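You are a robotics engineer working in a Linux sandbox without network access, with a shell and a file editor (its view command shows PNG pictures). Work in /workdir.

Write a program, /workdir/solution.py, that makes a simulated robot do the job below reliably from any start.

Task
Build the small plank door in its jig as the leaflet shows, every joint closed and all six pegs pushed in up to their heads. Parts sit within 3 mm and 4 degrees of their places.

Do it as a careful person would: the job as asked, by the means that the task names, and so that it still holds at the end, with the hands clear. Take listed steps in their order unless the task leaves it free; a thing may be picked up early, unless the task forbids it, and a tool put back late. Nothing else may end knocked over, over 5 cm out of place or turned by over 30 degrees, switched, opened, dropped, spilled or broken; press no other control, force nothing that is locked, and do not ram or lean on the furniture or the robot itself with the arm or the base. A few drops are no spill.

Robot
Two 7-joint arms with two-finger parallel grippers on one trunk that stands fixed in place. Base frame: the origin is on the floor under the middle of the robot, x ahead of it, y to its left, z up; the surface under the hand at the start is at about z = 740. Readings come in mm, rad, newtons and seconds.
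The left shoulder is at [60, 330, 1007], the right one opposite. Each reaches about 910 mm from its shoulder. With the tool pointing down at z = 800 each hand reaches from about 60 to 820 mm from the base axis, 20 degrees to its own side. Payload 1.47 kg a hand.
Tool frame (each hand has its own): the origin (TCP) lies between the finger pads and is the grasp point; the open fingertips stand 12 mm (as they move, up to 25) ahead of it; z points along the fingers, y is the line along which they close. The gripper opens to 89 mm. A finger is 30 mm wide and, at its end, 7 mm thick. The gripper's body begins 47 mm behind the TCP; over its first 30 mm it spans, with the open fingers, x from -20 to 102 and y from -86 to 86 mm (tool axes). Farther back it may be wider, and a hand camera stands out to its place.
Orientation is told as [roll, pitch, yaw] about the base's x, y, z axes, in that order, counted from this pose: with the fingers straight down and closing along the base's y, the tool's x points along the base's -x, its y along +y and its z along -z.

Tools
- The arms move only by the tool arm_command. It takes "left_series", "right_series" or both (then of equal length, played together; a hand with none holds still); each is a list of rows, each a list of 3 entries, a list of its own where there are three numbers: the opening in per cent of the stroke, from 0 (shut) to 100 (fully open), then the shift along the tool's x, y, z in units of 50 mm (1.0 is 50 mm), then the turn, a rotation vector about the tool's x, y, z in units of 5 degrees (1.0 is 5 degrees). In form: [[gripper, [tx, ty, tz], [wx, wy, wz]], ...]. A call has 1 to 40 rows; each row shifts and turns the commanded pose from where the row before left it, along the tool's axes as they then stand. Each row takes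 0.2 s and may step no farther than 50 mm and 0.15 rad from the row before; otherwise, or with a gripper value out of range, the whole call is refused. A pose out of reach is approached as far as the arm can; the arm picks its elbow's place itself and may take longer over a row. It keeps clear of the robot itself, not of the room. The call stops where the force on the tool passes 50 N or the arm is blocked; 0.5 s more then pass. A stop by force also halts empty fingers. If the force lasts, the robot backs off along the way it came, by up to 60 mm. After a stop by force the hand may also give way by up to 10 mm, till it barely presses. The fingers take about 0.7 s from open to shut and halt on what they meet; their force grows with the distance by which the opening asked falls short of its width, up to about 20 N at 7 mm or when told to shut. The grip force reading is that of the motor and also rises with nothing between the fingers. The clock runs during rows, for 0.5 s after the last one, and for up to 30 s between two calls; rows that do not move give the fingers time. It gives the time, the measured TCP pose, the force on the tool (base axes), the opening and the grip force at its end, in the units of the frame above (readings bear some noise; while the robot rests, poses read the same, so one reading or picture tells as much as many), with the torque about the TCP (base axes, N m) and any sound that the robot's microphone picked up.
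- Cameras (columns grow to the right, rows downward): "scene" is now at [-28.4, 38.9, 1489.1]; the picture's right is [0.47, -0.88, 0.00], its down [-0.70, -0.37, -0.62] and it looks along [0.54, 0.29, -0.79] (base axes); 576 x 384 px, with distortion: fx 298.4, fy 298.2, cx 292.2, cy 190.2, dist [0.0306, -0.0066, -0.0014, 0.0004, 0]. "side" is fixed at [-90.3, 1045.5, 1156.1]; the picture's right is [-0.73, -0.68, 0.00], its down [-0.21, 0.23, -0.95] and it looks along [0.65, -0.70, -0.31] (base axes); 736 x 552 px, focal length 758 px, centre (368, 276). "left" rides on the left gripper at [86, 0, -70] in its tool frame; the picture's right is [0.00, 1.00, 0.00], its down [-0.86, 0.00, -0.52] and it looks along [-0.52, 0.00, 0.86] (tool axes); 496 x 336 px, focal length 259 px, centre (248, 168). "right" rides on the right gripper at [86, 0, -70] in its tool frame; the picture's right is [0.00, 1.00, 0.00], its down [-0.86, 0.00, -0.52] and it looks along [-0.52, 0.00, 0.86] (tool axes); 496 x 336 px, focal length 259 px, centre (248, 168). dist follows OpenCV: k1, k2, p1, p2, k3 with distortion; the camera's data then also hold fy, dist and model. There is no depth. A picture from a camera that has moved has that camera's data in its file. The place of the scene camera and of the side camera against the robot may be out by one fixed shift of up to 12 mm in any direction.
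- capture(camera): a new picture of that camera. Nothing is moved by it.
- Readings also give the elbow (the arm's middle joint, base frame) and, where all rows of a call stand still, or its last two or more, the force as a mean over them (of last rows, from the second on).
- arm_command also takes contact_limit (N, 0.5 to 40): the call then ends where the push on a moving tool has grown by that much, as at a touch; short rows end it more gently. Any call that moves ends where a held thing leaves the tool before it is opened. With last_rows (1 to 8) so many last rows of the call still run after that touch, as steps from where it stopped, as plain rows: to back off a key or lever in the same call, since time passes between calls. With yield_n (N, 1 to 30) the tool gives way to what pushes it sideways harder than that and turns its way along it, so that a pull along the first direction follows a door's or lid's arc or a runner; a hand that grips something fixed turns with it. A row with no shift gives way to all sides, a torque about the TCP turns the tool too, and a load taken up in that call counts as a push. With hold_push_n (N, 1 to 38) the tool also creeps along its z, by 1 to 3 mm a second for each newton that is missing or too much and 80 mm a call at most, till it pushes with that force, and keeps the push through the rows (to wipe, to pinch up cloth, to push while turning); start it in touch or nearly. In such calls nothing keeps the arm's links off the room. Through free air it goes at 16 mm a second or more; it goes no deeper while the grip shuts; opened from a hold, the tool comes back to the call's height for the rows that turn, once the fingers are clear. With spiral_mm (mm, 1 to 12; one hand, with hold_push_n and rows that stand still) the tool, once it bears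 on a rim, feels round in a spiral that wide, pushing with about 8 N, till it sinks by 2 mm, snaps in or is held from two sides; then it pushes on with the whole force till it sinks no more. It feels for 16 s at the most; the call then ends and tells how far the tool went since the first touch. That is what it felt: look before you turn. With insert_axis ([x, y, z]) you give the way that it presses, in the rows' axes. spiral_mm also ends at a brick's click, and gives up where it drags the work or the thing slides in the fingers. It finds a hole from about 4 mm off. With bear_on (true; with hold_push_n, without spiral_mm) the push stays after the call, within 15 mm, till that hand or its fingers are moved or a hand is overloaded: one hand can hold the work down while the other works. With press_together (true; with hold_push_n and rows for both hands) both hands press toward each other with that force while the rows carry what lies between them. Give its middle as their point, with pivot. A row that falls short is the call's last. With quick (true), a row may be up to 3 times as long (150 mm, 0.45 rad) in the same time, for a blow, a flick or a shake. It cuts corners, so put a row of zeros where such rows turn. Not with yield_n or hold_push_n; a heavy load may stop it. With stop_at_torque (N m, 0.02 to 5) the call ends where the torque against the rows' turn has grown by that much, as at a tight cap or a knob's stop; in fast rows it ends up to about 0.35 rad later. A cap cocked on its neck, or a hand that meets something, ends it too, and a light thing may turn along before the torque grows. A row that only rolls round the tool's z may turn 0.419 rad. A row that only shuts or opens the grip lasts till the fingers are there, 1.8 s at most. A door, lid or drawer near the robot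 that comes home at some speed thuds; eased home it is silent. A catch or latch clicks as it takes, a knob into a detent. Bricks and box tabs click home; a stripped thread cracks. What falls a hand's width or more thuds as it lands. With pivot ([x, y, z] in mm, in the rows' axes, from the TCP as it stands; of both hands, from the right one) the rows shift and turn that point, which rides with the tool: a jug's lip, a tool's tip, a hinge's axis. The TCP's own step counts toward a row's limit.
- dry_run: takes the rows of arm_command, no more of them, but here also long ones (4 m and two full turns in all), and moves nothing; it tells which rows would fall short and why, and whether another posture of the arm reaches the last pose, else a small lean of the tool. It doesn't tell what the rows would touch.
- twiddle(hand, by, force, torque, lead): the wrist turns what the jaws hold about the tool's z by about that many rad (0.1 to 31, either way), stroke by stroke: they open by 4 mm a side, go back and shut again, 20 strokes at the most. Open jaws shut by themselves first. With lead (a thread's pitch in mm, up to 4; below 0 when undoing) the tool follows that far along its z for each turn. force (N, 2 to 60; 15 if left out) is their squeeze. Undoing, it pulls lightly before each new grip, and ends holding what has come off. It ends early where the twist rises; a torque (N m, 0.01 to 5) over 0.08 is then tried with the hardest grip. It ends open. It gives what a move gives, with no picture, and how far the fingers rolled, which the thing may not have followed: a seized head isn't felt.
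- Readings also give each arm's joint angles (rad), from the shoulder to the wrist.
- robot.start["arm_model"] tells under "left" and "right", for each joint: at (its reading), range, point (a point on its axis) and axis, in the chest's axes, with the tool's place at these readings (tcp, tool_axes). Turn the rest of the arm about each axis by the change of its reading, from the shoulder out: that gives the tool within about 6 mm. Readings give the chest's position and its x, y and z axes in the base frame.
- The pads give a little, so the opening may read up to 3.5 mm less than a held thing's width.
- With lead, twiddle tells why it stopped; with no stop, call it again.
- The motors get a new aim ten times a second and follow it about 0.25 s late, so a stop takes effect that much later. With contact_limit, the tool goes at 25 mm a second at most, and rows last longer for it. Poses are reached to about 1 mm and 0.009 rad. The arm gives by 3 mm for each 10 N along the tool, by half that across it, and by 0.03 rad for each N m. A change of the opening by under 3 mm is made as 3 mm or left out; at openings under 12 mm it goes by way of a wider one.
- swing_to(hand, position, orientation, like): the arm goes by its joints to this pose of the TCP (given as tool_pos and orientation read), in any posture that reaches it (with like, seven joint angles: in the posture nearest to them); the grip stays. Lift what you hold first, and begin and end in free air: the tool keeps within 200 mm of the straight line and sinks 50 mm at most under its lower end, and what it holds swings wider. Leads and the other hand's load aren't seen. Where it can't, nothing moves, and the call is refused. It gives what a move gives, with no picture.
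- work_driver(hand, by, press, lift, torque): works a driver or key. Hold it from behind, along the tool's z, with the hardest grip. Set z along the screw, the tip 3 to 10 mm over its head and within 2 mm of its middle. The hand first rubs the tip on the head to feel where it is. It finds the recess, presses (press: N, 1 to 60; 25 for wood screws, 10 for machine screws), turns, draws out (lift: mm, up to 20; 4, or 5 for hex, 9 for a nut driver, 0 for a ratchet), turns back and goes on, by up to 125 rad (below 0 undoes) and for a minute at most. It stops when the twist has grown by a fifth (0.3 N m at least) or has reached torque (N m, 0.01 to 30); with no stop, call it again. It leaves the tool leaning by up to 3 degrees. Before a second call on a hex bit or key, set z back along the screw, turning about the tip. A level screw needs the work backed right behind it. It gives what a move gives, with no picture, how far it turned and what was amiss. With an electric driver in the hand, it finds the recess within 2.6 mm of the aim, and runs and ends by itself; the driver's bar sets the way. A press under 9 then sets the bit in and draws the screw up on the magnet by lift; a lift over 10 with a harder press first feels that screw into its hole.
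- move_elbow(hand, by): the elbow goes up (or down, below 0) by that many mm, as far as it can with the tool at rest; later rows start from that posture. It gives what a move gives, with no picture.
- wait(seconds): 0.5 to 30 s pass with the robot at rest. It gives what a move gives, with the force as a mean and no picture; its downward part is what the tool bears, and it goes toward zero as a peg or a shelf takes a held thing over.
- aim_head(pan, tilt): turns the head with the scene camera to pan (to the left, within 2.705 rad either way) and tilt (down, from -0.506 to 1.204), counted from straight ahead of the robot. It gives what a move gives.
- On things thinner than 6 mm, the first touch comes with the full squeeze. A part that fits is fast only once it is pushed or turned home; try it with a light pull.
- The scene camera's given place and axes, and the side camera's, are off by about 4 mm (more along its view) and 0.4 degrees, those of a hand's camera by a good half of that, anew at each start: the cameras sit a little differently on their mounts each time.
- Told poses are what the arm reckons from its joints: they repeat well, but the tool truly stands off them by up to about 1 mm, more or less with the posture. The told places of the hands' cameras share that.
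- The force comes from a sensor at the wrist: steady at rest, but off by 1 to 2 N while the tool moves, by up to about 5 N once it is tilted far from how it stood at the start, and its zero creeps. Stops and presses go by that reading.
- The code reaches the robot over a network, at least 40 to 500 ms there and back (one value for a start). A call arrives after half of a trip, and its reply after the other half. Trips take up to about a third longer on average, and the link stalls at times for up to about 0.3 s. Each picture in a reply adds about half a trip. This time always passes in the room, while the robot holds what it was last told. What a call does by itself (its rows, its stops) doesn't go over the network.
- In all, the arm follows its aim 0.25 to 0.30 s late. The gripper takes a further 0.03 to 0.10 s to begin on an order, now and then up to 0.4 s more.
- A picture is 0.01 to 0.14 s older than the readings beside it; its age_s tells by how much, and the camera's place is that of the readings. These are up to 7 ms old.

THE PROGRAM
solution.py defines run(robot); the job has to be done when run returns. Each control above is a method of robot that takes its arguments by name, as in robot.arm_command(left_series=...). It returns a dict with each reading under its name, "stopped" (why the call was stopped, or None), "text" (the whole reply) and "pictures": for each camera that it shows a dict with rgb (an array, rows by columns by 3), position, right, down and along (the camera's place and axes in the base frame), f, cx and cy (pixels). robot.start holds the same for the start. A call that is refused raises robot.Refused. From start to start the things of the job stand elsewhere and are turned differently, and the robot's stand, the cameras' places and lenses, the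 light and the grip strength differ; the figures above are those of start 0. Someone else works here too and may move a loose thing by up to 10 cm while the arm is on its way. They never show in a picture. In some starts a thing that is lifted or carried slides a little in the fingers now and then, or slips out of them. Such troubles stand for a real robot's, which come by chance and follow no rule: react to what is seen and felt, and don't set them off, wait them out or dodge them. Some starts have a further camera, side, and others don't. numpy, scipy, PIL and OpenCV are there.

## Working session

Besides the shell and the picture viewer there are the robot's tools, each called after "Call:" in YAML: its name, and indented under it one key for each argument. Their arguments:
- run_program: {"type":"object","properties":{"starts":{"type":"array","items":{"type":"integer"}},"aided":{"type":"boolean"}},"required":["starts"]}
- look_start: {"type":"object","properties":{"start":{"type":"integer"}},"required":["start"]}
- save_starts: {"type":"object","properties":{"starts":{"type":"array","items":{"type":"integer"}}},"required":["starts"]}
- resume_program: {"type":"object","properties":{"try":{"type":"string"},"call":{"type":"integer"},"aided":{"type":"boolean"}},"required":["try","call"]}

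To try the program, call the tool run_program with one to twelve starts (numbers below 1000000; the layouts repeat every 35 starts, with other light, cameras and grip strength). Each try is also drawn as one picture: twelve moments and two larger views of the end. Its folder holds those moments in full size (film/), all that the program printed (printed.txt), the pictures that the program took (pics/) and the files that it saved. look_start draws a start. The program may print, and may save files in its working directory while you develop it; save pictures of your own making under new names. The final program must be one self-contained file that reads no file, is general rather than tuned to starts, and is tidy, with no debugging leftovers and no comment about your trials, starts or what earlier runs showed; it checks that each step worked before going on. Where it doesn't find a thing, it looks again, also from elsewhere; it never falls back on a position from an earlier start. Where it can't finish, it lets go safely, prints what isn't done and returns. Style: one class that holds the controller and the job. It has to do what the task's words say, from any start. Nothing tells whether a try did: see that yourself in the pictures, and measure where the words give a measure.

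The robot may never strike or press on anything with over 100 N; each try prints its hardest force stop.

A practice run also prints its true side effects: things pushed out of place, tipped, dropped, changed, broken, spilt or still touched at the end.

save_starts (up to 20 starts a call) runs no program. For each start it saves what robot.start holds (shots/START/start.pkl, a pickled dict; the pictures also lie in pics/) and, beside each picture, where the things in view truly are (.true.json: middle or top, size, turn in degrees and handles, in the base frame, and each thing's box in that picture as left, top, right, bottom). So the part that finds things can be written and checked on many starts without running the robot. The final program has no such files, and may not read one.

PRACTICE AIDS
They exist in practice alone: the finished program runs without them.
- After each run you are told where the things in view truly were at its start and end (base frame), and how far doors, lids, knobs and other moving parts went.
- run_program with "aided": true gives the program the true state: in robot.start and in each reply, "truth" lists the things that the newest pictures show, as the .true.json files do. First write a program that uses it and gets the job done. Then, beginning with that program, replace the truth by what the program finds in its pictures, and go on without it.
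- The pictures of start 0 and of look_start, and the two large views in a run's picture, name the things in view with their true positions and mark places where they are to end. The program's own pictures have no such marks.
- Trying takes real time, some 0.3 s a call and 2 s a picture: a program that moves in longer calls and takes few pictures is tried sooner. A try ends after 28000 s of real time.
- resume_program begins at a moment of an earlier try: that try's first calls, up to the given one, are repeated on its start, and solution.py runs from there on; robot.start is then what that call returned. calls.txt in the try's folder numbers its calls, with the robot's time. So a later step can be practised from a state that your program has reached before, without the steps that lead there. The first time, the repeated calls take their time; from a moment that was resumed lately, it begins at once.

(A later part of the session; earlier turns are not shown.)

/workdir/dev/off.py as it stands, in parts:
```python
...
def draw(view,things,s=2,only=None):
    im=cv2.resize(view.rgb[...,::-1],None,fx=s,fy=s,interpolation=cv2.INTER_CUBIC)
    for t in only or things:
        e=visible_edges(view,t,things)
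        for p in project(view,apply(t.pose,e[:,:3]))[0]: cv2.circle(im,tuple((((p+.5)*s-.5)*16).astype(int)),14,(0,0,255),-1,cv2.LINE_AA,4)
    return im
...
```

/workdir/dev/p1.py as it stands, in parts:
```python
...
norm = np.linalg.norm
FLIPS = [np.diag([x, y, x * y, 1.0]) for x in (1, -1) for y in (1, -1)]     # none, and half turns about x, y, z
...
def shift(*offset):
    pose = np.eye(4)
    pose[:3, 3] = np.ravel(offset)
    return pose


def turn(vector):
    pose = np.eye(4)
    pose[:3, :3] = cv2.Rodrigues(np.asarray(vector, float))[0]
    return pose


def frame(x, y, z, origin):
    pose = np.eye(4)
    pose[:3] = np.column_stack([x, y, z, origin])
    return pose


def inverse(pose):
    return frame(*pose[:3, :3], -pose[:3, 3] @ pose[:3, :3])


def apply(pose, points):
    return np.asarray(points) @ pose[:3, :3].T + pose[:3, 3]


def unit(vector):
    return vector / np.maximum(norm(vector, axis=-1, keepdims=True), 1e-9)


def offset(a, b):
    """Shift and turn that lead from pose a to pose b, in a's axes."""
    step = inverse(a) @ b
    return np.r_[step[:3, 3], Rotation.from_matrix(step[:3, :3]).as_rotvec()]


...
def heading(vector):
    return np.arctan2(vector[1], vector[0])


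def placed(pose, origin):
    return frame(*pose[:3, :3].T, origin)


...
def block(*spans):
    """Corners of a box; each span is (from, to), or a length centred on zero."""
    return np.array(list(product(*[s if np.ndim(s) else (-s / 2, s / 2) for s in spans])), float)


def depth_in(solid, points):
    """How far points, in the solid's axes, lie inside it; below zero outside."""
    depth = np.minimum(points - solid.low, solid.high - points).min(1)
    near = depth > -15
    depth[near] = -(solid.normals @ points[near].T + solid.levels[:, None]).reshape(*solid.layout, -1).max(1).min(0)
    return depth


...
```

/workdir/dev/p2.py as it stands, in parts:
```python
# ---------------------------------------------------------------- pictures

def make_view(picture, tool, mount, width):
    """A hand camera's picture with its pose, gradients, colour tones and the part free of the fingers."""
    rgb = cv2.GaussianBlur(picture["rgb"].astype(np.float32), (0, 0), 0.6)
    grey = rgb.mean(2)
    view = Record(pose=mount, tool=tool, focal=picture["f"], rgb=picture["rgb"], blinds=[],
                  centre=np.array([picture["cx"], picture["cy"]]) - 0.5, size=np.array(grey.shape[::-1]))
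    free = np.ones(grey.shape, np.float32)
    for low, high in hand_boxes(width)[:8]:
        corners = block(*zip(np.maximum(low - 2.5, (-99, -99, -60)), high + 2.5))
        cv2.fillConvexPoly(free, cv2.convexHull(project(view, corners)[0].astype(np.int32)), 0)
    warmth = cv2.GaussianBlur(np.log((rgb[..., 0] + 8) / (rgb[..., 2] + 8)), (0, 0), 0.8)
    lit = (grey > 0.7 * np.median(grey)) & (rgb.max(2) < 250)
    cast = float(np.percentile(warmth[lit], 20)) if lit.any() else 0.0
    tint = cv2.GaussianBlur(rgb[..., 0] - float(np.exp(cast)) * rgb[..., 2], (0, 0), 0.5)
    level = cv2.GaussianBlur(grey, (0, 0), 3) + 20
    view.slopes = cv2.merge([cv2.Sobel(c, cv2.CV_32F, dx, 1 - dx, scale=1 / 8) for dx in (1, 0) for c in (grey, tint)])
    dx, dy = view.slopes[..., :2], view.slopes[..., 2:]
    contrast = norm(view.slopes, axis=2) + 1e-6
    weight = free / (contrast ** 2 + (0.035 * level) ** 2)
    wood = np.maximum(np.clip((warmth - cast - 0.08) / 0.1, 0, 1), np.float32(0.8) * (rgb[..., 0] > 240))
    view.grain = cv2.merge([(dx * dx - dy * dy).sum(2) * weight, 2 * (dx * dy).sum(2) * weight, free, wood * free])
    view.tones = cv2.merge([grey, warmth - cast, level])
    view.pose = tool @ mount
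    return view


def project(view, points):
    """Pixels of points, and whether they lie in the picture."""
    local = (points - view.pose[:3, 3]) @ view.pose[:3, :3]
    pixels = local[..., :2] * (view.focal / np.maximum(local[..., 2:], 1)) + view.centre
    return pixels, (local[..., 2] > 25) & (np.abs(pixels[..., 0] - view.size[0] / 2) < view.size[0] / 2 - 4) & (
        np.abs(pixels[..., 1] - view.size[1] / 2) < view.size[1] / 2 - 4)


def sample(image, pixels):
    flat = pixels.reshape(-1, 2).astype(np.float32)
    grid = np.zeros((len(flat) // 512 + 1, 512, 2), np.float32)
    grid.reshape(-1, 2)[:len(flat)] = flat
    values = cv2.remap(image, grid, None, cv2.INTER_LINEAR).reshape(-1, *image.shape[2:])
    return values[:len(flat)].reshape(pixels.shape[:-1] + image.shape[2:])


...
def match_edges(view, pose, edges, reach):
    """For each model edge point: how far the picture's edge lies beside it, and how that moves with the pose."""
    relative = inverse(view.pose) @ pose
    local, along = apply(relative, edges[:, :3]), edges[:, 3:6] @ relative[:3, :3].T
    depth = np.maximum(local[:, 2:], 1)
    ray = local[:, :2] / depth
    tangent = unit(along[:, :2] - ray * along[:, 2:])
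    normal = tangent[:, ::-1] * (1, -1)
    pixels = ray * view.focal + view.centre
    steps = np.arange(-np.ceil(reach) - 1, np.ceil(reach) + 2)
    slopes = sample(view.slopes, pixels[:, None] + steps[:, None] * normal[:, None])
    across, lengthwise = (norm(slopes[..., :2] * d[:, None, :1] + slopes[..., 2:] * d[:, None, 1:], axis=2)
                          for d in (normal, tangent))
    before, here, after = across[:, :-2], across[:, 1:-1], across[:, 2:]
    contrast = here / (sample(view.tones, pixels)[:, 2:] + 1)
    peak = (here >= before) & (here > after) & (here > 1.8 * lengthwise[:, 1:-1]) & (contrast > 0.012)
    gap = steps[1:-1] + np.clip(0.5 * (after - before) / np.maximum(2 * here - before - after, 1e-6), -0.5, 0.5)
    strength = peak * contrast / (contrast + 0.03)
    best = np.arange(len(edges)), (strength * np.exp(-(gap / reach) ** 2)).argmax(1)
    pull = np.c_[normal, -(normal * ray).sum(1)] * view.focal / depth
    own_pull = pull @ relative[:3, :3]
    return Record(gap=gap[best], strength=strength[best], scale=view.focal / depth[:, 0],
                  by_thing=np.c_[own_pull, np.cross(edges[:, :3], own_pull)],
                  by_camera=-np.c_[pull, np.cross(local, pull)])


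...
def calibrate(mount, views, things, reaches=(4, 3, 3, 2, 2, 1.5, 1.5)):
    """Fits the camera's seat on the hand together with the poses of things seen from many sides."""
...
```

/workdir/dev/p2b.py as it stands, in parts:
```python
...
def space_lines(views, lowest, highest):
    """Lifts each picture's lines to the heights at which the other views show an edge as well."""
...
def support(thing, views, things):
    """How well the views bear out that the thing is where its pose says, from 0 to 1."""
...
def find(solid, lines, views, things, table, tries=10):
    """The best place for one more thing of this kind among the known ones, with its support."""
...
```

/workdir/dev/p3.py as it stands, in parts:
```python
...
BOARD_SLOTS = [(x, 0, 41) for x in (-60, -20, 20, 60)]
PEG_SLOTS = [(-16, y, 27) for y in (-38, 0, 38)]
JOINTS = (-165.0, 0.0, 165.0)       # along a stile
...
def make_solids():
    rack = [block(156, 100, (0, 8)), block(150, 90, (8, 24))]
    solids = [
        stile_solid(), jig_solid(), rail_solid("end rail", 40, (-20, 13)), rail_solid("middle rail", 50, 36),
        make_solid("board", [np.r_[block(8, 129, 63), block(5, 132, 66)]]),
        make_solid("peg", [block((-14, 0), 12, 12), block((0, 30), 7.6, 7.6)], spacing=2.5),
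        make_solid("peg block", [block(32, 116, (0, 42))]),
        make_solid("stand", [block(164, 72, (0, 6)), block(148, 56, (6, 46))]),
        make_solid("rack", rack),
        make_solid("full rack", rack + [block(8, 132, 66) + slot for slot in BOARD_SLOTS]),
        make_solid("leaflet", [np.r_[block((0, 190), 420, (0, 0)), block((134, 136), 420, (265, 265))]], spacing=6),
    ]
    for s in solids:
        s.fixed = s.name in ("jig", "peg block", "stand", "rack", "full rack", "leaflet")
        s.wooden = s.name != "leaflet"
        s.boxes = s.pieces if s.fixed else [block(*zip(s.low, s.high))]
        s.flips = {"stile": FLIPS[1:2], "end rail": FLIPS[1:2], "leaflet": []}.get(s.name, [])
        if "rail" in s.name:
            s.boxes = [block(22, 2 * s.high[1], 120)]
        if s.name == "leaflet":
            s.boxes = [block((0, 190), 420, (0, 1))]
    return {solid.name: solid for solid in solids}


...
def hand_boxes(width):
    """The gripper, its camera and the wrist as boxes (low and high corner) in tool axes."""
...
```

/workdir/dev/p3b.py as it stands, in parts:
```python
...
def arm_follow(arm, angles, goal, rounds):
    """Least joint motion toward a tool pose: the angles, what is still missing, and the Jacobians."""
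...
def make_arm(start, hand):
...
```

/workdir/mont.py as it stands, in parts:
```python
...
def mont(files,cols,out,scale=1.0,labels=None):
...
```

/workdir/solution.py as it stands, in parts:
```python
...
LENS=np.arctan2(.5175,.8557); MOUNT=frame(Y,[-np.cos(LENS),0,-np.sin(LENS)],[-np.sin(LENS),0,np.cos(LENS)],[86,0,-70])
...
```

View /workdir/view/a.png

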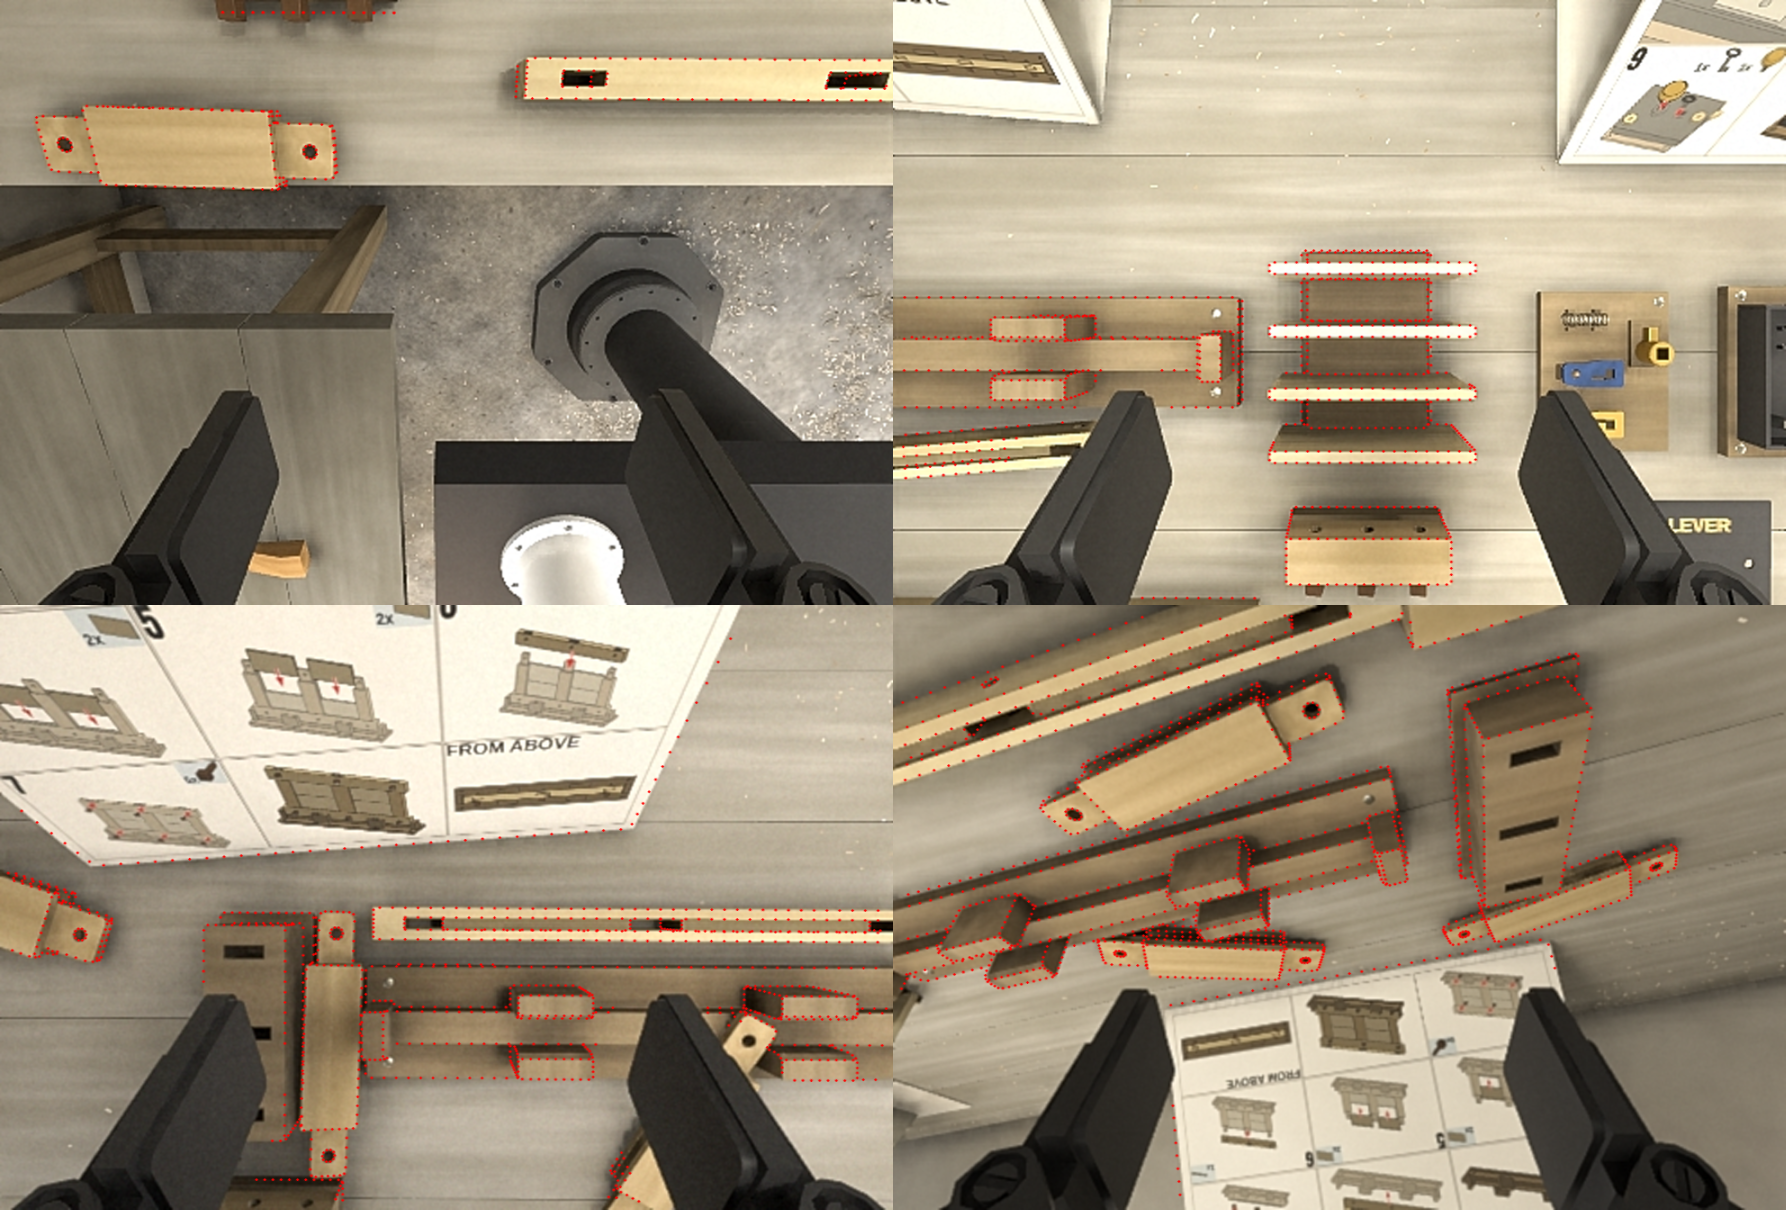

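```bash
cd /workdir/dev && python3 - <<'E'
s=open('p3.py').read()
s=s.replace("""    rack = [block(156, 100, (0, 8)), block(150, 90, (8, 24))]
""","""    rack = [block(156, 100, (0, 8))] + [block(np.clip((x - 15.2, x + 15.2), -75, 75), 90, (8, 24))
                                        for x in (-80, -40, 0, 40, 80)]
""").replace("[block(32, 116, (0, 42))]","[block(32, 116, (6, 42)), block(44, 116, (0, 6))]")
s=s.replace("[block((-14, 0), 12, 12), block((0, 30), 7.6, 7.6)]","[block((-22, -8), 12, 12), block((-8, 22), 7.6, 7.6)]").replace("(-16, y, 27)","(-8, y, 27)")
open('p3.py','w').write(s)

s=open('p2.py').read()
a=s.index('def make_view'); b=s.index('def project')
s=s[:a]+'''def make_view(picture, tool, mount, width):
    """A hand camera's picture as maps of slopes, edge directions, the part free of the fingers, and wood."""
    rgb = cv2.GaussianBlur(picture["rgb"].astype(np.float32), (0, 0), 0.6)
    grey = rgb.mean(2)
    view = Record(pose=mount, tool=tool, focal=picture["f"], rgb=picture["rgb"], blinds=[],
                  centre=np.float32([picture["cx"], picture["cy"]]) - 0.5, size=grey.shape[::-1])
    free = np.ones(grey.shape, np.float32)
    for low, high in hand_boxes(width)[:8]:
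        corners = block(*zip(np.maximum(low - 2, (-99, -99, -60)), high + 2))
        cv2.fillConvexPoly(free, cv2.convexHull(project(view, corners)[0].astype(np.int32)), 0)
    warmth = cv2.GaussianBlur(np.log((rgb[..., 0] + 8) / (rgb[..., 2] + 8)), (0, 0), 0.8)
    lit = (grey > 0.7 * np.median(grey)) & (rgb.max(2) < 250) & (free > 0)
    cast = float(np.percentile(warmth[lit], 20)) if lit.any() else 0.0
    tint = cv2.GaussianBlur(rgb[..., 0] - float(np.exp(cast)) * rgb[..., 2], (0, 0), 0.5)
    level = cv2.GaussianBlur(grey, (0, 0), 3) + 20
    slopes = cv2.merge([cv2.Sobel(c, cv2.CV_32F, dx, 1 - dx, scale=1 / 8) for dx in (1, 0) for c in (grey, tint)])
    dx, dy = slopes[..., :2], slopes[..., 2:]
    weight = free / (np.square(slopes).sum(2) + (0.035 * level) ** 2)
    wood = np.maximum(np.clip((warmth - cast - 0.08) / 0.1, 0, 1), np.float32(0.8) * (rgb[..., 0] > 240))
    grain = cv2.merge([(dx * dx - dy * dy).sum(2) * weight, 2 * (dx * dy).sum(2) * weight, free, wood * free])
    view.slopes, view.level, view.grain = ((m * MAP_SCALE).astype(np.int16) for m in (slopes / 255, level / 255, grain))
    view.pose = tool @ mount
    return view


'''+s[b:]
s=s.replace("# ---------------------------------------------------------------- pictures\n","# ---------------------------------------------------------------- pictures\n\nMAP_SCALE = 25000\nLENS = 0.544                        # the camera's lean toward the fingers\nMOUNT = frame(Y, [-np.cos(LENS), 0, -np.sin(LENS)], [-np.sin(LENS), 0, np.cos(LENS)], [86, 0, -70])\n\n")
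s=s.replace("    return values[:len(flat)].reshape(pixels.shape[:-1] + image.shape[2:])","    return values[:len(flat)].reshape(pixels.shape[:-1] + image.shape[2:]) / np.float32(MAP_SCALE)")
s=s.replace("contrast = here / (sample(view.tones, pixels)[:, 2:] + 1)","contrast = here / (sample(view.level, pixels)[:, None] + 0.004)").replace("np.maximum(2 * here - before - after, 1e-6)","np.maximum(2 * here - before - after, 1e-8)")
s=s.replace("""    local = (points - view.pose[:3, 3]) @ view.pose[:3, :3]
""","""    pose = view.pose.astype(points.dtype)
    local = (points - pose[:3, 3]) @ pose[:3, :3]
""")
open('p2.py','w').write(s)
E
cat >> p3b.py <<'E'

DOWN = FLIPS[2]


def tool_pose(origin, angles):
    """The tool pointing down, turned by the last of the angles and then leaning by the first two."""
    return shift(origin) @ turn(angles * (X + Y)) @ turn(angles * Z) @ DOWN


def lean(a, b):
    """The shortest turn from direction a to direction b."""
    axis = np.cross(a, b)
    return unit(axis) * np.arctan2(norm(axis), a @ b)


def tool_angles(pose):
    tilt = lean(-Z, pose[:3, 2])
    return tilt + Z * heading(-(turn(-tilt) @ pose)[:3, 0])


def wrap(angle):
    return (angle + np.pi) % (2 * np.pi) - np.pi


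def between(a, b, long_way=False):
    """Poses from a to b that are one row of a command apart."""
    first, change = tool_angles(a), tool_angles(b) - tool_angles(a)
    change[2] = wrap(change[2]) - long_way * np.copysign(2 * np.pi, wrap(change[2]))
    way = b[:3, 3] - a[:3, 3]
    count = 1 + int(max(norm(way) / 36, norm(change) / 0.12))
    return [tool_pose(a[:3, 3] + way * k / count, first + change * k / count) for k in range(1, count + 1)]


def stretch(arm, pose):
    """The least distance from shoulder to wrist with which the tool can have this pose."""
    x, y, z = apply(inverse(pose), arm.points[0])
    return np.hypot(np.hypot(x, y) - 76, z + 247)


E
cat > p4.py <<'E'
# ---------------------------------------------------------------- the job

TABLE = 740.0
REACH = 628.0                       # from shoulder to wrist
OPEN = 88.8


class DoorBuilder:
    """Moves the arms, keeps track of the things on the bench and puts the door together."""

    def __init__(self, robot):
        self.robot, self.solids = robot, make_solids()
        self.hands = [Record(name=name, arm=make_arm(robot.start, name), mount=MOUNT, opening=OPEN)
                      for name in ("left", "right")]
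        self.hand, self.held, self.grip = self.hands[0], None, None
        self.things, self.views, self.table, self.door = [], [], TABLE, None
        self.read(robot.start)
        for hand in self.hands:
            hand.aim = hand.pose

    # ------------------------------------------------------------ moving

    def read(self, reply):
        for hand in self.hands:
            hand.pose = shift(reply[hand.name + "_tool_pos"])
            hand.pose[:3, :3] = Rotation.from_euler("xyz", reply[hand.name + "_orientation"]).as_matrix()
            hand.pose = hand.pose @ DOWN
            hand.force, hand.torque, hand.angles, hand.width = (
                np.array(reply[hand.name + key]) for key in ("_wrist_force", "_wrist_torque", "_joint angles", "_grip_width"))
        if self.held:
            self.held.pose = self.hand.pose @ self.grip

    def follow(self, path, **options):
        """Sends the hand along the poses; tells whether nothing stopped it."""
        hand = self.hand
        for first in range(0, len(path), 38):
            poses = [hand.aim, *path[first:first + 38]]
            steps = [offset(a, b) for a, b in zip(poses, poses[1:])] + [np.zeros(6)] * (first + 38 >= len(path))
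            rows = [[100 * hand.opening / OPEN, list(s[:3] / 50), list(np.degrees(s[3:]) / 5)] for s in steps]
            reply = self.robot.arm_command(**{hand.name + "_series": rows}, **options)
            self.read(reply)
            hand.aim = poses[-1]
            miss = offset(hand.pose, hand.aim)
            LOG("   move", hand.aim[:3, 3], "miss", miss * (1, 1, 1, 57, 57, 57), "F", hand.force, hand.torque, hand.width, options or "", reply["stopped"] or "")
            if reply["stopped"] or norm(miss[:3]) > 6 or norm(miss[3:]) > 0.06:
                hand.aim = hand.pose
                return False
        return True

    def move(self, goal, **options):
        return self.follow(between(self.hand.aim, goal), **options)

    def open_to(self, width):
        self.hand.opening = width
        self.follow([self.hand.aim] * 2)

    def obstacles(self, *ignored):
        clouds = [apply(t.pose, t.solid.cloud) for t in self.things if all(t is not i for i in (*ignored, self.held))]
        return np.vstack([np.zeros((1, 3)), *clouds])

    def clearance(self, pose, width, cloud, load=None):
        """Room between the hand, with its load of solid and grip, and the table or the points; up to 30 mm."""
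        boxes = hand_boxes(width)
        middles, halves = boxes.mean(1), (boxes[:, 1] - boxes[:, 0]) / 2
        floor = self.table if self.door is not None else self.table + 280
        room = (middles @ pose[2, :3] - halves @ np.abs(pose[2, :3])).min() + pose[2, 3] - floor
        local = (cloud - pose[:3, 3]) @ pose[:3, :3]
        local = local[(np.abs(local[:, 0] - 25) < 112) & (np.abs(local[:, 1]) < 117) & (local[:, 2] < 55)]
        room = (np.abs(local[:, None] - middles) - halves).max(2).min(initial=min(room, 30))
        if load:
            solid, grip = load
            room = min(room, -depth_in(solid, apply(inverse(pose @ grip), cloud)).max(),
                       apply(pose @ grip, solid.cloud)[:, 2].min() - floor)
        return room

    def route(self, start, goal, width, cloud, load=None, long_way=False):
        """The lowest path from start to goal that passes over everything."""
        for rise in (0, 40, 80, 130, 190, 260):
            top = max(start[2, 3], goal[2, 3]) + rise
            corners = []
            for pose in (start, goal):
                corner, inward = shift(Z * (top - pose[2, 3])) @ pose, unit((self.hand.arm.points[0] - pose[:3, 3]) * (X + Y))
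                for _ in range(int(top - pose[2, 3]) // 20):
                    corner = shift(inward * 10 * (stretch(self.hand.arm, corner) > REACH - 15)) @ corner
                corners.append(corner)
            across = between(*corners, long_way)
            if all(self.clearance(pose, width, cloud, load) > 22 for pose in across):
                up, down = between(start, corners[0]), between(corners[1], goal)
                if all(self.clearance(pose, width, cloud, load) > 5 for pose in up[1:] + down):
                    return up + up[-1:] + across + across[-1:] + down
        return None

    def rehearse(self, angles, path, cloud):
        """For rows of joint angles: the ease with which the arm follows the path, below 0 where it can't."""
        arm, tree = self.hand.arm, cKDTree(np.r_[cloud[:1], cloud[cloud[:, 2] > self.table + 60]])
        ease, alive = np.ones(len(angles)), np.arange(len(angles))
        for pose in path:
            state = arm_follow(arm, angles, pose, 3)
            elbow, wrist = state.points[:, 3], state.points[:, 5]
            forearm = wrist + (elbow - wrist) * np.linspace(0, 0.8, 5)[:, None, None]
            ease[alive] = np.min([
                ease[alive], (2 - state.miss) / 1.5, (2.65 - state.angles[:, 3]) / 0.2,
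                (np.minimum(state.angles - arm.limits[0], arm.limits[1] - state.angles).min(1) - 0.08) / 0.3,
                (np.linalg.svd(state.jacobian, compute_uv=False)[:, -1] - 0.04) / 0.1,
                (norm(elbow[:, :2], axis=1) - 225) / 40, (elbow[:, 2] - self.table - 150) / 80,
                (np.minimum(tree.query(forearm, distance_upper_bound=100)[0].min(0), wrist[:, 2] - self.table - 30) - 68) / 25,
            ], axis=0)
            angles, alive = state.angles[ease[alive] > 0], alive[ease[alive] > 0]
            if not len(alive):
                break
        return ease

    def hub(self, pose):
        """A pose high in free air on the way to this one, where the arm can change its posture."""
        shoulder = self.hand.arm.points[0] * (X + Y)
        return placed(pose, shoulder + 400 * unit(pose[:3, 3] * (X + Y) - shoulder) + 200 * pose[:3, 2] * (X + Y) + Z * (self.table + 390))

    def posture_for(self, goal, onward, width, cloud, load=None):
        """The best joint angles at the goal's hub for getting there and going on, their ease, and the way."""
        hub, arm = self.hub(goal), self.hand.arm
        way = self.route(hub, goal, width, cloud, load)
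        if way is None:
            return None, -1, None
        ahead = -heading(hub[:3, 3] - arm.points[0])
        seeds = [(ahead + 0.9 * swivel, 0.2 + 0.4 * abs(swivel), -swivel, 1.8, twist, 1.0, roll)
                 for swivel in np.linspace(-1.6, 1.6, 9) for twist in (-1.6, 0, 1.6) for roll in (-1.6, 1.6)]
        angles = wrap(arm_follow(arm, np.array(seeds), hub, 20).angles)
        ease = self.rehearse(angles, [hub, *way, *onward], cloud)
        best = (ease - 0.03 * norm(angles - self.hand.angles, axis=1) + (ease > 0)).argmax()
        return angles[best], ease[best], way

    def travel(self, goal, onward=(), width=None):
        """Goes to the goal in a posture that also suits the path onward; tells whether there is such a way."""
        hand, cloud = self.hand, self.obstacles()
        load = self.held and (self.held.solid, self.grip)
        width = float(hand.width) if load else width or hand.opening
        way = self.route(hand.aim, goal, max(width, hand.width), cloud, load)
        ease = self.rehearse(hand.angles[None], [*way, *onward], cloud)[0] if way else -1
        if ease < (0.05 if load else 0.7 if onward else 0.3):
            angles, other_ease, other_way = self.posture_for(goal, onward, width, cloud, load)
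            if other_ease > max(ease + 0.1, 0):
                self.swing(self.hub(goal), angles)
                way, ease = other_way, other_ease
        if ease > 0:
            hand.opening = hand.opening if load else width
            if not self.follow(way):
                raise RuntimeError("the arm didn't get to its goal")
        return ease > 0

    def swing(self, pose, angles):
        hand = self.hand
        way = self.route(hand.aim, self.hub(hand.aim), hand.width, self.obstacles(), self.held and (self.held.solid, self.grip))
        self.follow(way or between(hand.aim, shift(0, 0, 60) @ hand.aim))
        if hand.pose[2, 3] < self.table + 330:
            raise RuntimeError("the arm didn't get up into free air")
        reply = self.robot.swing_to(hand=hand.name, position=list(pose[:3, 3]), like=list(angles),
                                    orientation=list(Rotation.from_matrix((pose @ DOWN)[:3, :3]).as_euler("xyz")))
        self.read(reply)
        LOG("   swing", angles, hand.angles, reply["stopped"])
        hand.aim = hand.pose if reply["stopped"] else pose

    def park(self):
        """Takes the hand up and out to its own side."""
        side = np.sign(self.hand.arm.points[0, 1])
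        self.travel(tool_pose([280, 520 * side, self.table + 370], Z * 0.9 * side))

    def switch_to(self, hand):
        if hand is not self.hand:
            self.park()
            self.hand = hand

    # ------------------------------------------------------------ looking

    def snap(self):
        hand = self.hand
        picture = self.robot.capture(camera=hand.name)["pictures"][hand.name]
        view = make_view(picture, hand.pose, hand.mount, hand.width)
        KEEP(self, picture)
        return view

    def look(self, target, slant, distance, yaw=None):
        """Views the target from the given distance, slanting from straight down as near as the arm allows."""
        hand, cloud = self.hand, self.obstacles()
        sight = unit(hand.mount[:3, :3] @ (0, -0.18, 1))
        outward = unit((target - hand.arm.points[0]) * (X + Y))
        yaw = tool_angles(hand.aim)[2] if yaw is None else yaw
        choices = sorted(product(np.arange(0, 1.6, 0.15), np.linspace(-3, 3, 13)), key=lambda c: c[0] + 0.12 * abs(c[1]))
        for extra, spin in choices:
            direction = unit(np.array([*slant, -1]) + extra * outward)
            pose = tool_pose((0, 0, 0), Z * (yaw + spin))
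            pose = turn(lean(pose[:3, :3] @ sight, direction)) @ pose
            pose = shift(target - distance * direction - (pose @ hand.mount)[:3, 3]) @ pose
            if 300 < stretch(hand.arm, pose) < REACH - 20 and pose[2, 2] < -0.5 and (
                    self.clearance(pose, OPEN, cloud) > 25 and self.travel(pose, width=OPEN)):
                return [self.snap()]
        return []

    def sweep(self, rows, columns):
        """Views of a grid of spots on the bench, each from another side than its neighbours."""
        views = []
        for i, x in enumerate(rows):
            for j, y in enumerate(columns[::(-1) ** i]):
                slant = (0.1 + 0.22 * (-1) ** j, 0.25 * (-1) ** i)
                views += self.look(np.array([x, y, self.table]), slant, 440, (-0.9, -1.8, -3.1, -3.6)[i % 4])
        return views

    def discover(self, names, views):
        """Adds things of these kinds as far as the views show them; gives the kinds still missing."""
        lines, missing = space_lines(views, self.table - 8, self.table + 180), []
        for name in names:
            usable = lines if name != "leaflet" else lines[lines[:, :, 0].min(1) > self.things[0].pose[0, 3] + 60]
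            thing = find(self.solids[name], usable, views, self.things, self.table)
            LOG("  find", *thing.log, "| %.2f" % thing.support, None if thing.pose is None else thing.pose[:3, 3])
            if thing.support > (0.2 if thing.solid.fixed else 0.5):
                thing.place = None
                self.things.append(thing)
            else:
                missing.append(name)
        return missing

    def survey(self):
        """Finds the fixtures and the parts, and fits the camera's seat to them."""
        hand = self.hand
        views = self.sweep((340, 510, 680, 850), (-60, 150, 360, 570, 780))
        self.discover(["jig", "stand", "peg block", "peg block"], views)
        hand.mount = calibrate(hand.mount, views, self.things)
        self.things = []
        missing = self.discover(["jig", "stand", "full rack", "peg block", "peg block", "leaflet", "stile", "stile",
                                 "middle rail", "end rail", "end rail"], views)
        hand.mount = calibrate(hand.mount, views, [t for t in self.things if t.solid.wooden])
        LOG("missing", missing, "mount", offset(MOUNT, hand.mount) * (1, 1, 1, 1e3, 1e3, 1e3))
        for t in self.things:
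            LOG(t.solid.name, t.pose[:3, 3], "%.2f" % support(t, views, self.things))


E
cat > dbg.py <<'E'
import pickle, time, os
np.set_printoptions(suppress=True, linewidth=200, precision=2)
T0 = time.time()
def LOG(*a):
    with open("log.txt", "a") as f: print("%5.0f" % (time.time() - T0), *[x[:60] if isinstance(x, str) and x.startswith("the ") else x for x in a], file=f)
NV = [0]
def KEEP(self, picture):
    h = self.hand
    with open("views.pkl", "ab") as f:
        pickle.dump(dict(png=cv2.imencode(".png", picture["rgb"])[1], f=picture["f"], cx=picture["cx"], cy=picture["cy"], tool=h.pose, mount=h.mount, width=h.width, hand=h.name,
                         things=[(t.solid.name, t.pose.copy()) for t in self.things]), f)
    LOG("   view", NV[0]); NV[0] += 1
def SAVE(self, name):
    pickle.dump([(t.solid.name, t.pose) for t in self.things], open(name, "wb"))


E
cat > r1.py <<'E'
def run(robot):
    b = DoorBuilder(robot)
    b.hand = b.hands[1]; b.switch_to(b.hands[0])
    b.survey(); SAVE(b, "things.pkl"); LOG("cpu", time.process_time())
E
cat p1.py p3.py p3b.py p2.py p2b.py dbg.py p4.py r1.py > ../solution.py; python3 -c "import sys; sys.path.insert(0,'..'); import solution"; df -h /workdir | tail -1
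```

```text
/dev/vda        252G  2.0G   80G   3% /
```

Call:
run_program:
  starts: [0,19]

```text
start 0: the program ran to its end; ended at 89 s after 37 calls; force stops 0; side effects: none; picture: runs/009_start0/film.png
truly, at the start (base frame, mm): 
truly, at the end (base frame, mm):

start 19: the program ran to its end; ended at 84 s after 37 calls; force stops 0; side effects: none; picture: runs/009_start19/film.png
truly, at the start (base frame, mm): 
truly, at the end (base frame, mm):
```

```bash
cd /workdir && cut -c1-200 runs/009_start0/log.txt | grep -v "view [0-9]" | head -70; tail -12 runs/009_start19/log.txt; cat >> dev/off.py <<'E'
def records(run):
    f=open(sorted(glob.glob(f'/workdir/runs/{run}/views.pkl'))[-1],'rb'); R=[]
    while 1:
        try: R.append(pickle.load(f))
        except Exception: return R
def view_of(r,mount=None):
    return make_view(dict(r,rgb=cv2.imdecode(r['png'],1)),r['tool'],r['mount'] if mount is None else mount,r['width'])
def things_of(L,S): return [Record(solid=S[k],pose=p,place=None) for k,p in L]
E
cat > dev/show.py <<'E'
from off import *
# show.py run cols scale idx...   (things as known at the next view; 'f' prefix: final things)
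S=make_solids(); R=records(sys.argv[1]); ims=[]; lab=[]
for a in sys.argv[4:]:
    i=int(a.lstrip('fn')); 
    if i>=len(R): continue
    T=pickle.load(open(sorted(glob.glob(f'/workdir/runs/{sys.argv[1]}/things.pkl'))[-1],'rb')) if a[0]=='f' else [] if a[0]=='n' else R[i].get('after',R[i]['things'])
    ims.append(draw(view_of(R[i]),things_of(T,S),max(1,float(sys.argv[3])))); lab.append(i)
mont(ims,int(sys.argv[2]),'/workdir/view/a.png',min(1,float(sys.argv[3])),lab)
E
cd dev && python3 show.py 009_start0 5 0.7 n{0..19}
```

```text
    2    move [ 280. -520. 1110.] miss [ 0.66  0.78 -0.19  0.23 -0.17  0.06] F [ 0.7 -0.1  0.3] [0.02 0.11 0.  ] 88.7  
    3    move [ 432.57  475.83 1130.  ] miss [ 0.03  0.03 -0.3   0.    0.    0.  ] F [-0.2 -0.2 -0.1] [ 0.02 -0.02 -0.03] 88.7  
    5    swing [-0.39  0.75  2.12  1.71 -0.56  2.   -1.25] [-0.39  0.75  2.12  1.71 -0.56  2.   -1.25] None
    6    move [ 290.02 -134.24 1076.58] miss [ 0.19 -0.42 -0.56 -0.   -0.03  0.04] F [-0.2  0.2 -0.2] [-0.02 -0.02  0.  ] 88.7  
    8    move [ 373.16   50.74 1072.18] miss [ 0.06  0.27  0.09  0.06  0.07 -0.08] F [-0.4  0.4 -0.5] [-0.02 -0.03 -0.02] 88.7  
   10    move [ 290.02  285.76 1076.58] miss [ 0.1   0.08 -0.57 -0.   -0.01 -0.07] F [-0.1  0.3 -0.3] [-0.05  0.    0.  ] 88.7  
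   12    move [ 423.94  520.22 1074.32] miss [ 0.04 -0.2  -0.39 -0.   -0.02  0.29] F [ 0.  -0.4 -0.5] [ 0.04  0.03 -0.04] 88.7  
   14    move [ 335.77  517.51 1130.  ] miss [-0.08  0.08 -0.66 -0.   -0.02  0.29] F [ 0.  -0.5 -0.4] [ 0.07  0.03 -0.04] 88.7  
   16    swing [-2.39 -0.64  0.95  1.87  0.44  1.49  1.82] [-2.42 -0.67  0.96  1.87  0.46  1.5   1.81] None
   17    move [ 290.02  705.76 1076.58] miss [-0.46  0.2  -0.06 -0.12 -0.14  0.02] F [-0.3  0.2 -0.2] [-0.05 -0.03 -0.02] 88.7  
   18    move [ 256.94  707.45 1130.  ] miss [-0.09  0.18  0.34 -0.   -0.01 -0.07] F [ 0.   0.2 -0.2] [-0.03  0.   -0.01] 88.7  
   19    swing [-1.82 -0.39  0.7   1.91  0.38  1.37  0.74] [-1.89 -0.41  0.75  1.9   0.41  1.38  0.71] None
   21    move [ 422.39  809.14 1075.81] miss [ 0.07  0.29 -0.26 -0.09  0.05 -0.07] F [-0.2  0.1  0.2] [-0.03 -0.01 -0.03] 88.7  
   22    move [ 537.49  600.93 1085.81] miss [-0.19  0.04  0.27  0.25  0.1  -0.03] F [ 0.   0.  -0.2] [-0.01  0.01 -0.03] 88.7  
   25    move [ 402.28  549.66 1130.  ] miss [-0.16  0.13  0.38  0.1  -0.02 -0.19] F [ 0.2  0.  -0.3] [ 0.01  0.03 -0.01] 88.7  
   26    swing [-0.53 -0.3   0.31  1.92  0.02  1.3   1.69] [-0.51 -0.29  0.29  1.92  0.02  1.3   1.7 ] None
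   27    move [ 422.39  389.14 1075.81] miss [ 0.05  0.51  0.2   0.02 -0.01 -0.08] F [0.  0.2 0.2] [-0.04  0.02 -0.03] 88.7  
   29    move [ 537.49  180.93 1085.81] miss [-0.5   0.1  -0.57  0.18 -0.    0.15] F [-0.1  0.3 -0.1] [-0.05 -0.01 -0.01] 88.7  
   32    move [ 436.22  233.   1130.  ] miss [ 0.26  0.16 -0.08 -0.05 -0.    0.2 ] F [0.2 0.  0.1] [ 0.    0.03 -0.01] 88.7  
   33    swing [ 1.15 -0.27 -0.29  1.86 -0.29  1.51  2.81] [ 1.09 -0.26 -0.24  1.86 -0.27  1.5   2.79] None
   34    move [ 422.39  -30.86 1075.81] miss [-0.07  0.26  0.14 -0.21 -0.07 -0.04] F [0.3 0.3 0.2] [-0.06  0.06 -0.02] 88.7  
   36    move [ 616.66   79.88 1075.21] miss [ 0.03  0.29 -0.18  0.08  0.1   0.41] F [-0.1  0.7  0.5] [-0.12  0.01 -0.06] 88.7  
   39    move [ 597.87  328.54 1076.99] miss [-0.39  0.07  0.4  -0.32  0.02  0.18] F [ 0.1 -0.1  0.5] [ 0.    0.03 -0.02] 88.7  
   42    move [ 664.88  486.6  1077.8 ] miss [0.65 0.2  0.21 0.22 0.07 0.01] F [-0.1  0.7  0.4] [-0.13  0.01 -0.05] 88.7  
   48   find jig 1005 513 513 0.53>0.55 0.43>0.45 0.42>0.45 0.39>0.30 0.39>0.41 0.37>0.36 0.37>0.29 0.36>0.25 0.36>0.37 0.34>0.40 | 0.55 [521.49 338.96 740.83]
   49   find stand 930 257 91 0.50>0.55 0.40>0.39 0.35>0.28 0.34>0.20 0.31>0.30 0.30>0.38 0.28>0.23 0.27>0.17 0.26>0.21 0.25>0.20 | 0.55 [521.87 639.23 740.13]
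   50   find peg block 918 477 300 0.51>0.49 0.47>0.52 0.41>0.34 0.40>0.37 0.36>0.26 0.36>0.23 0.35>0.21 0.35>0.34 0.34>0.20 0.34>0.23 | 0.52 [377.7   19.02 740.12]
   51   find peg block 911 467 251 0.51>0.49 0.41>0.34 0.40>0.37 0.36>0.26 0.36>0.23 0.35>0.21 0.34>0.20 0.34>0.23 0.33>0.24 0.31>0.28 | 0.49 [378.69 639.36 740.23]
   55   find jig 941 598 598 0.59>0.71 0.47>0.53 0.47>0.71 0.46>0.53 0.41>0.48 0.41>0.37 0.40>0.46 0.38>0.35 0.38>0.36 0.37>0.40 | 0.71 [522.04 339.79 739.81]
   56   find stand 833 225 117 0.55>0.71 0.42>0.48 0.37>0.46 0.36>0.32 0.33>0.24 0.32>0.33 0.30>0.26 0.29>0.27 0.28>0.22 0.26>0.19 | 0.71 [522.18 639.87 739.93]
   58   find full rack 817 261 174 0.27>0.00 0.26>0.00 0.26>0.00 0.26>0.00 0.26>0.00 0.25>0.00 0.25>0.00 0.25>0.00 0.25>0.00 0.25>0.00 | 0.00 None
   59   find peg block 817 443 313 0.57>0.59 0.51>0.61 0.43>0.41 0.41>0.43 0.39>0.30 0.37>0.27 0.37>0.20 0.37>0.40 0.35>0.44 0.35>0.26 | 0.61 [377.63  19.82 739.96]
   60   find peg block 807 420 273 0.57>0.59 0.43>0.41 0.41>0.43 0.39>0.30 0.37>0.27 0.37>0.20 0.35>0.26 0.35>0.23 0.34>0.28 0.34>0.28 | 0.59 [378.17 640.15 739.92]
   61   find leaflet 447 1230 1228 0.53>0.62 0.29>0.31 0.28>0.29 0.24>0.24 0.23>0.00 0.22>0.00 0.22>0.00 0.22>0.00 0.21>0.30 0.21>0.55 | 0.62 [723.6  382.63 740.12]
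   62   find stile 776 1170 828 0.69>0.75 0.61>0.60 0.59>0.66 0.58>0.58 0.57>0.62 0.56>0.55 0.56>0.59 0.54>0.39 0.54>0.42 0.53>0.75 f0.56 | 0.75 [297.04 298.4  759.55]
   64   find stile 747 1115 754 0.69>0.75 0.61>0.60 0.59>0.66 0.57>0.62 0.56>0.55 0.56>0.59 0.54>0.39 0.54>0.42 0.52>0.00 0.51>0.56 f0.70 | 0.75 [409.82 306.51 759.86]
   66   find middle rail 704 5561 3337 0.56>0.60 0.56>0.60 0.51>0.59 0.48>0.00 0.47>0.00 0.44>0.00 0.44>0.00 0.44>0.00 0.43>0.43 0.43>0.00 | 0.60 [676.1  633.93 751.09]
   69   find end rail 690 8069 4817 0.62>0.66 0.57>0.60 0.53>0.60 0.51>0.70 0.50>0.65 0.49>0.44 0.47>0.42 0.47>0.52 0.46>0.00 0.46>0.59 f0.66 | 0.70 [591.2  338.67 751.37]
   71   find end rail 674 7439 4009 0.57>0.66 0.50>0.72 0.47>0.60 0.46>0.00 0.45>0.56 0.44>0.00 0.44>0.00 0.43>0.39 0.42>0.73 0.41>0.26 f0.66 | 0.73 [649.79 401.58 751.24]
   72 missing ['full rack'] mount [ 1.18 -0.16 -3.33  3.72 -0.49 -1.46]
   72 jig [522.13 339.8  739.57] 0.71
   72 stand [522.26 639.81 739.6 ] 0.72
   72 peg block [377.2   19.86 739.61] 0.61
   72 peg block [377.74 640.18 739.44] 0.59
   72 leaflet [723.6  382.63 740.12] 0.63
   72 stile [296.98 298.39 759.37] 0.75
   72 stile [409.79 306.55 759.76] 0.75
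   72 middle rail [676.22 633.97 750.91] 0.60
   72 end rail [591.05 338.7  751.01] 0.71
   72 end rail [650.11 401.59 750.81] 0.73
   72 cpu 31.20305417
   69 missing ['middle rail'] mount [-0.5   1.85 -1.13  2.21 -1.25 -1.75]
   69 jig [671.65 239.84 739.97] 0.72
   69 stand [671.79 540.05 739.88] 0.67
   69 full rack [671.16 -79.98 740.32] 0.62
   69 peg block [526.89 -79.89 740.72] 0.60
   69 peg block [527.28 540.33 740.42] 0.58
   69 leaflet [842.93 304.03 740.08] 0.62
   69 stile [552.73 239.98 760.5 ] 0.75
   69 stile [454.93 185.55 760.56] 0.74
   69 end rail [767.26 442.34 750.86] 0.72
   69 end rail [437.79 535.91 751.26] 0.73
   69 cpu 28.80098491
```

View /workdir/view/a.png

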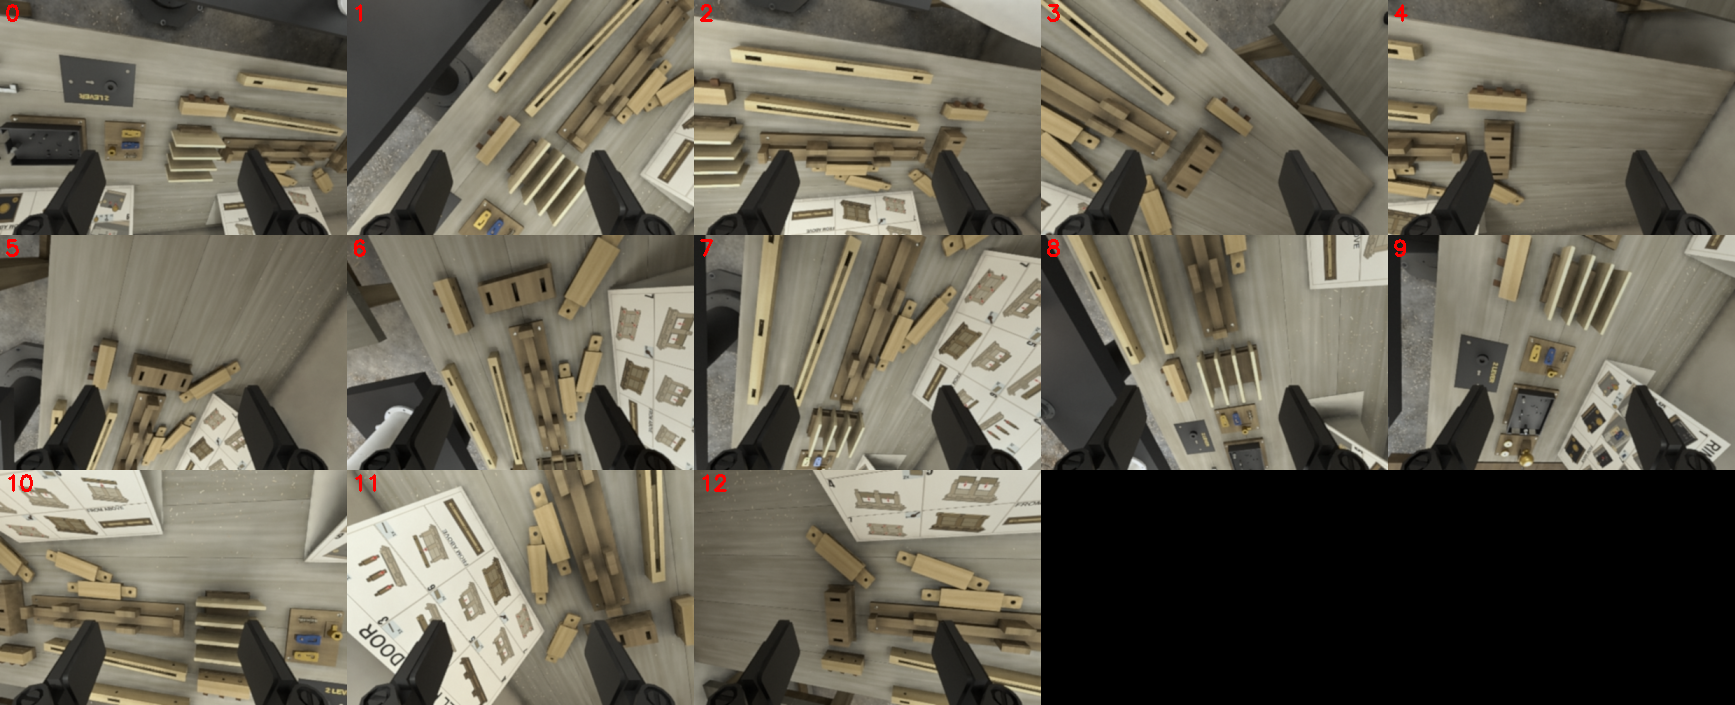

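```bash
cd /workdir/dev && cat > t3.py <<'E'
from off import *
R=records('009_start19'); ims=[cv2.resize(cv2.imread('../shots/19/pics/000_scene.png')[60:260,130:430],(496,336))]+[view_of(r).rgb[...,::-1].copy() for r in R[5:7]+R[-2:]]
R=records('009_start0')
for i in (0,8,10):
    v=view_of(R[i]); ims.append(cv2.cvtColor(np.uint8(v.grain[...,3]/100),cv2.COLOR_GRAY2BGR))
mont(ims,4,'/workdir/view/a.png',.9)
E
python3 t3.py
```

```text
(no output)
```

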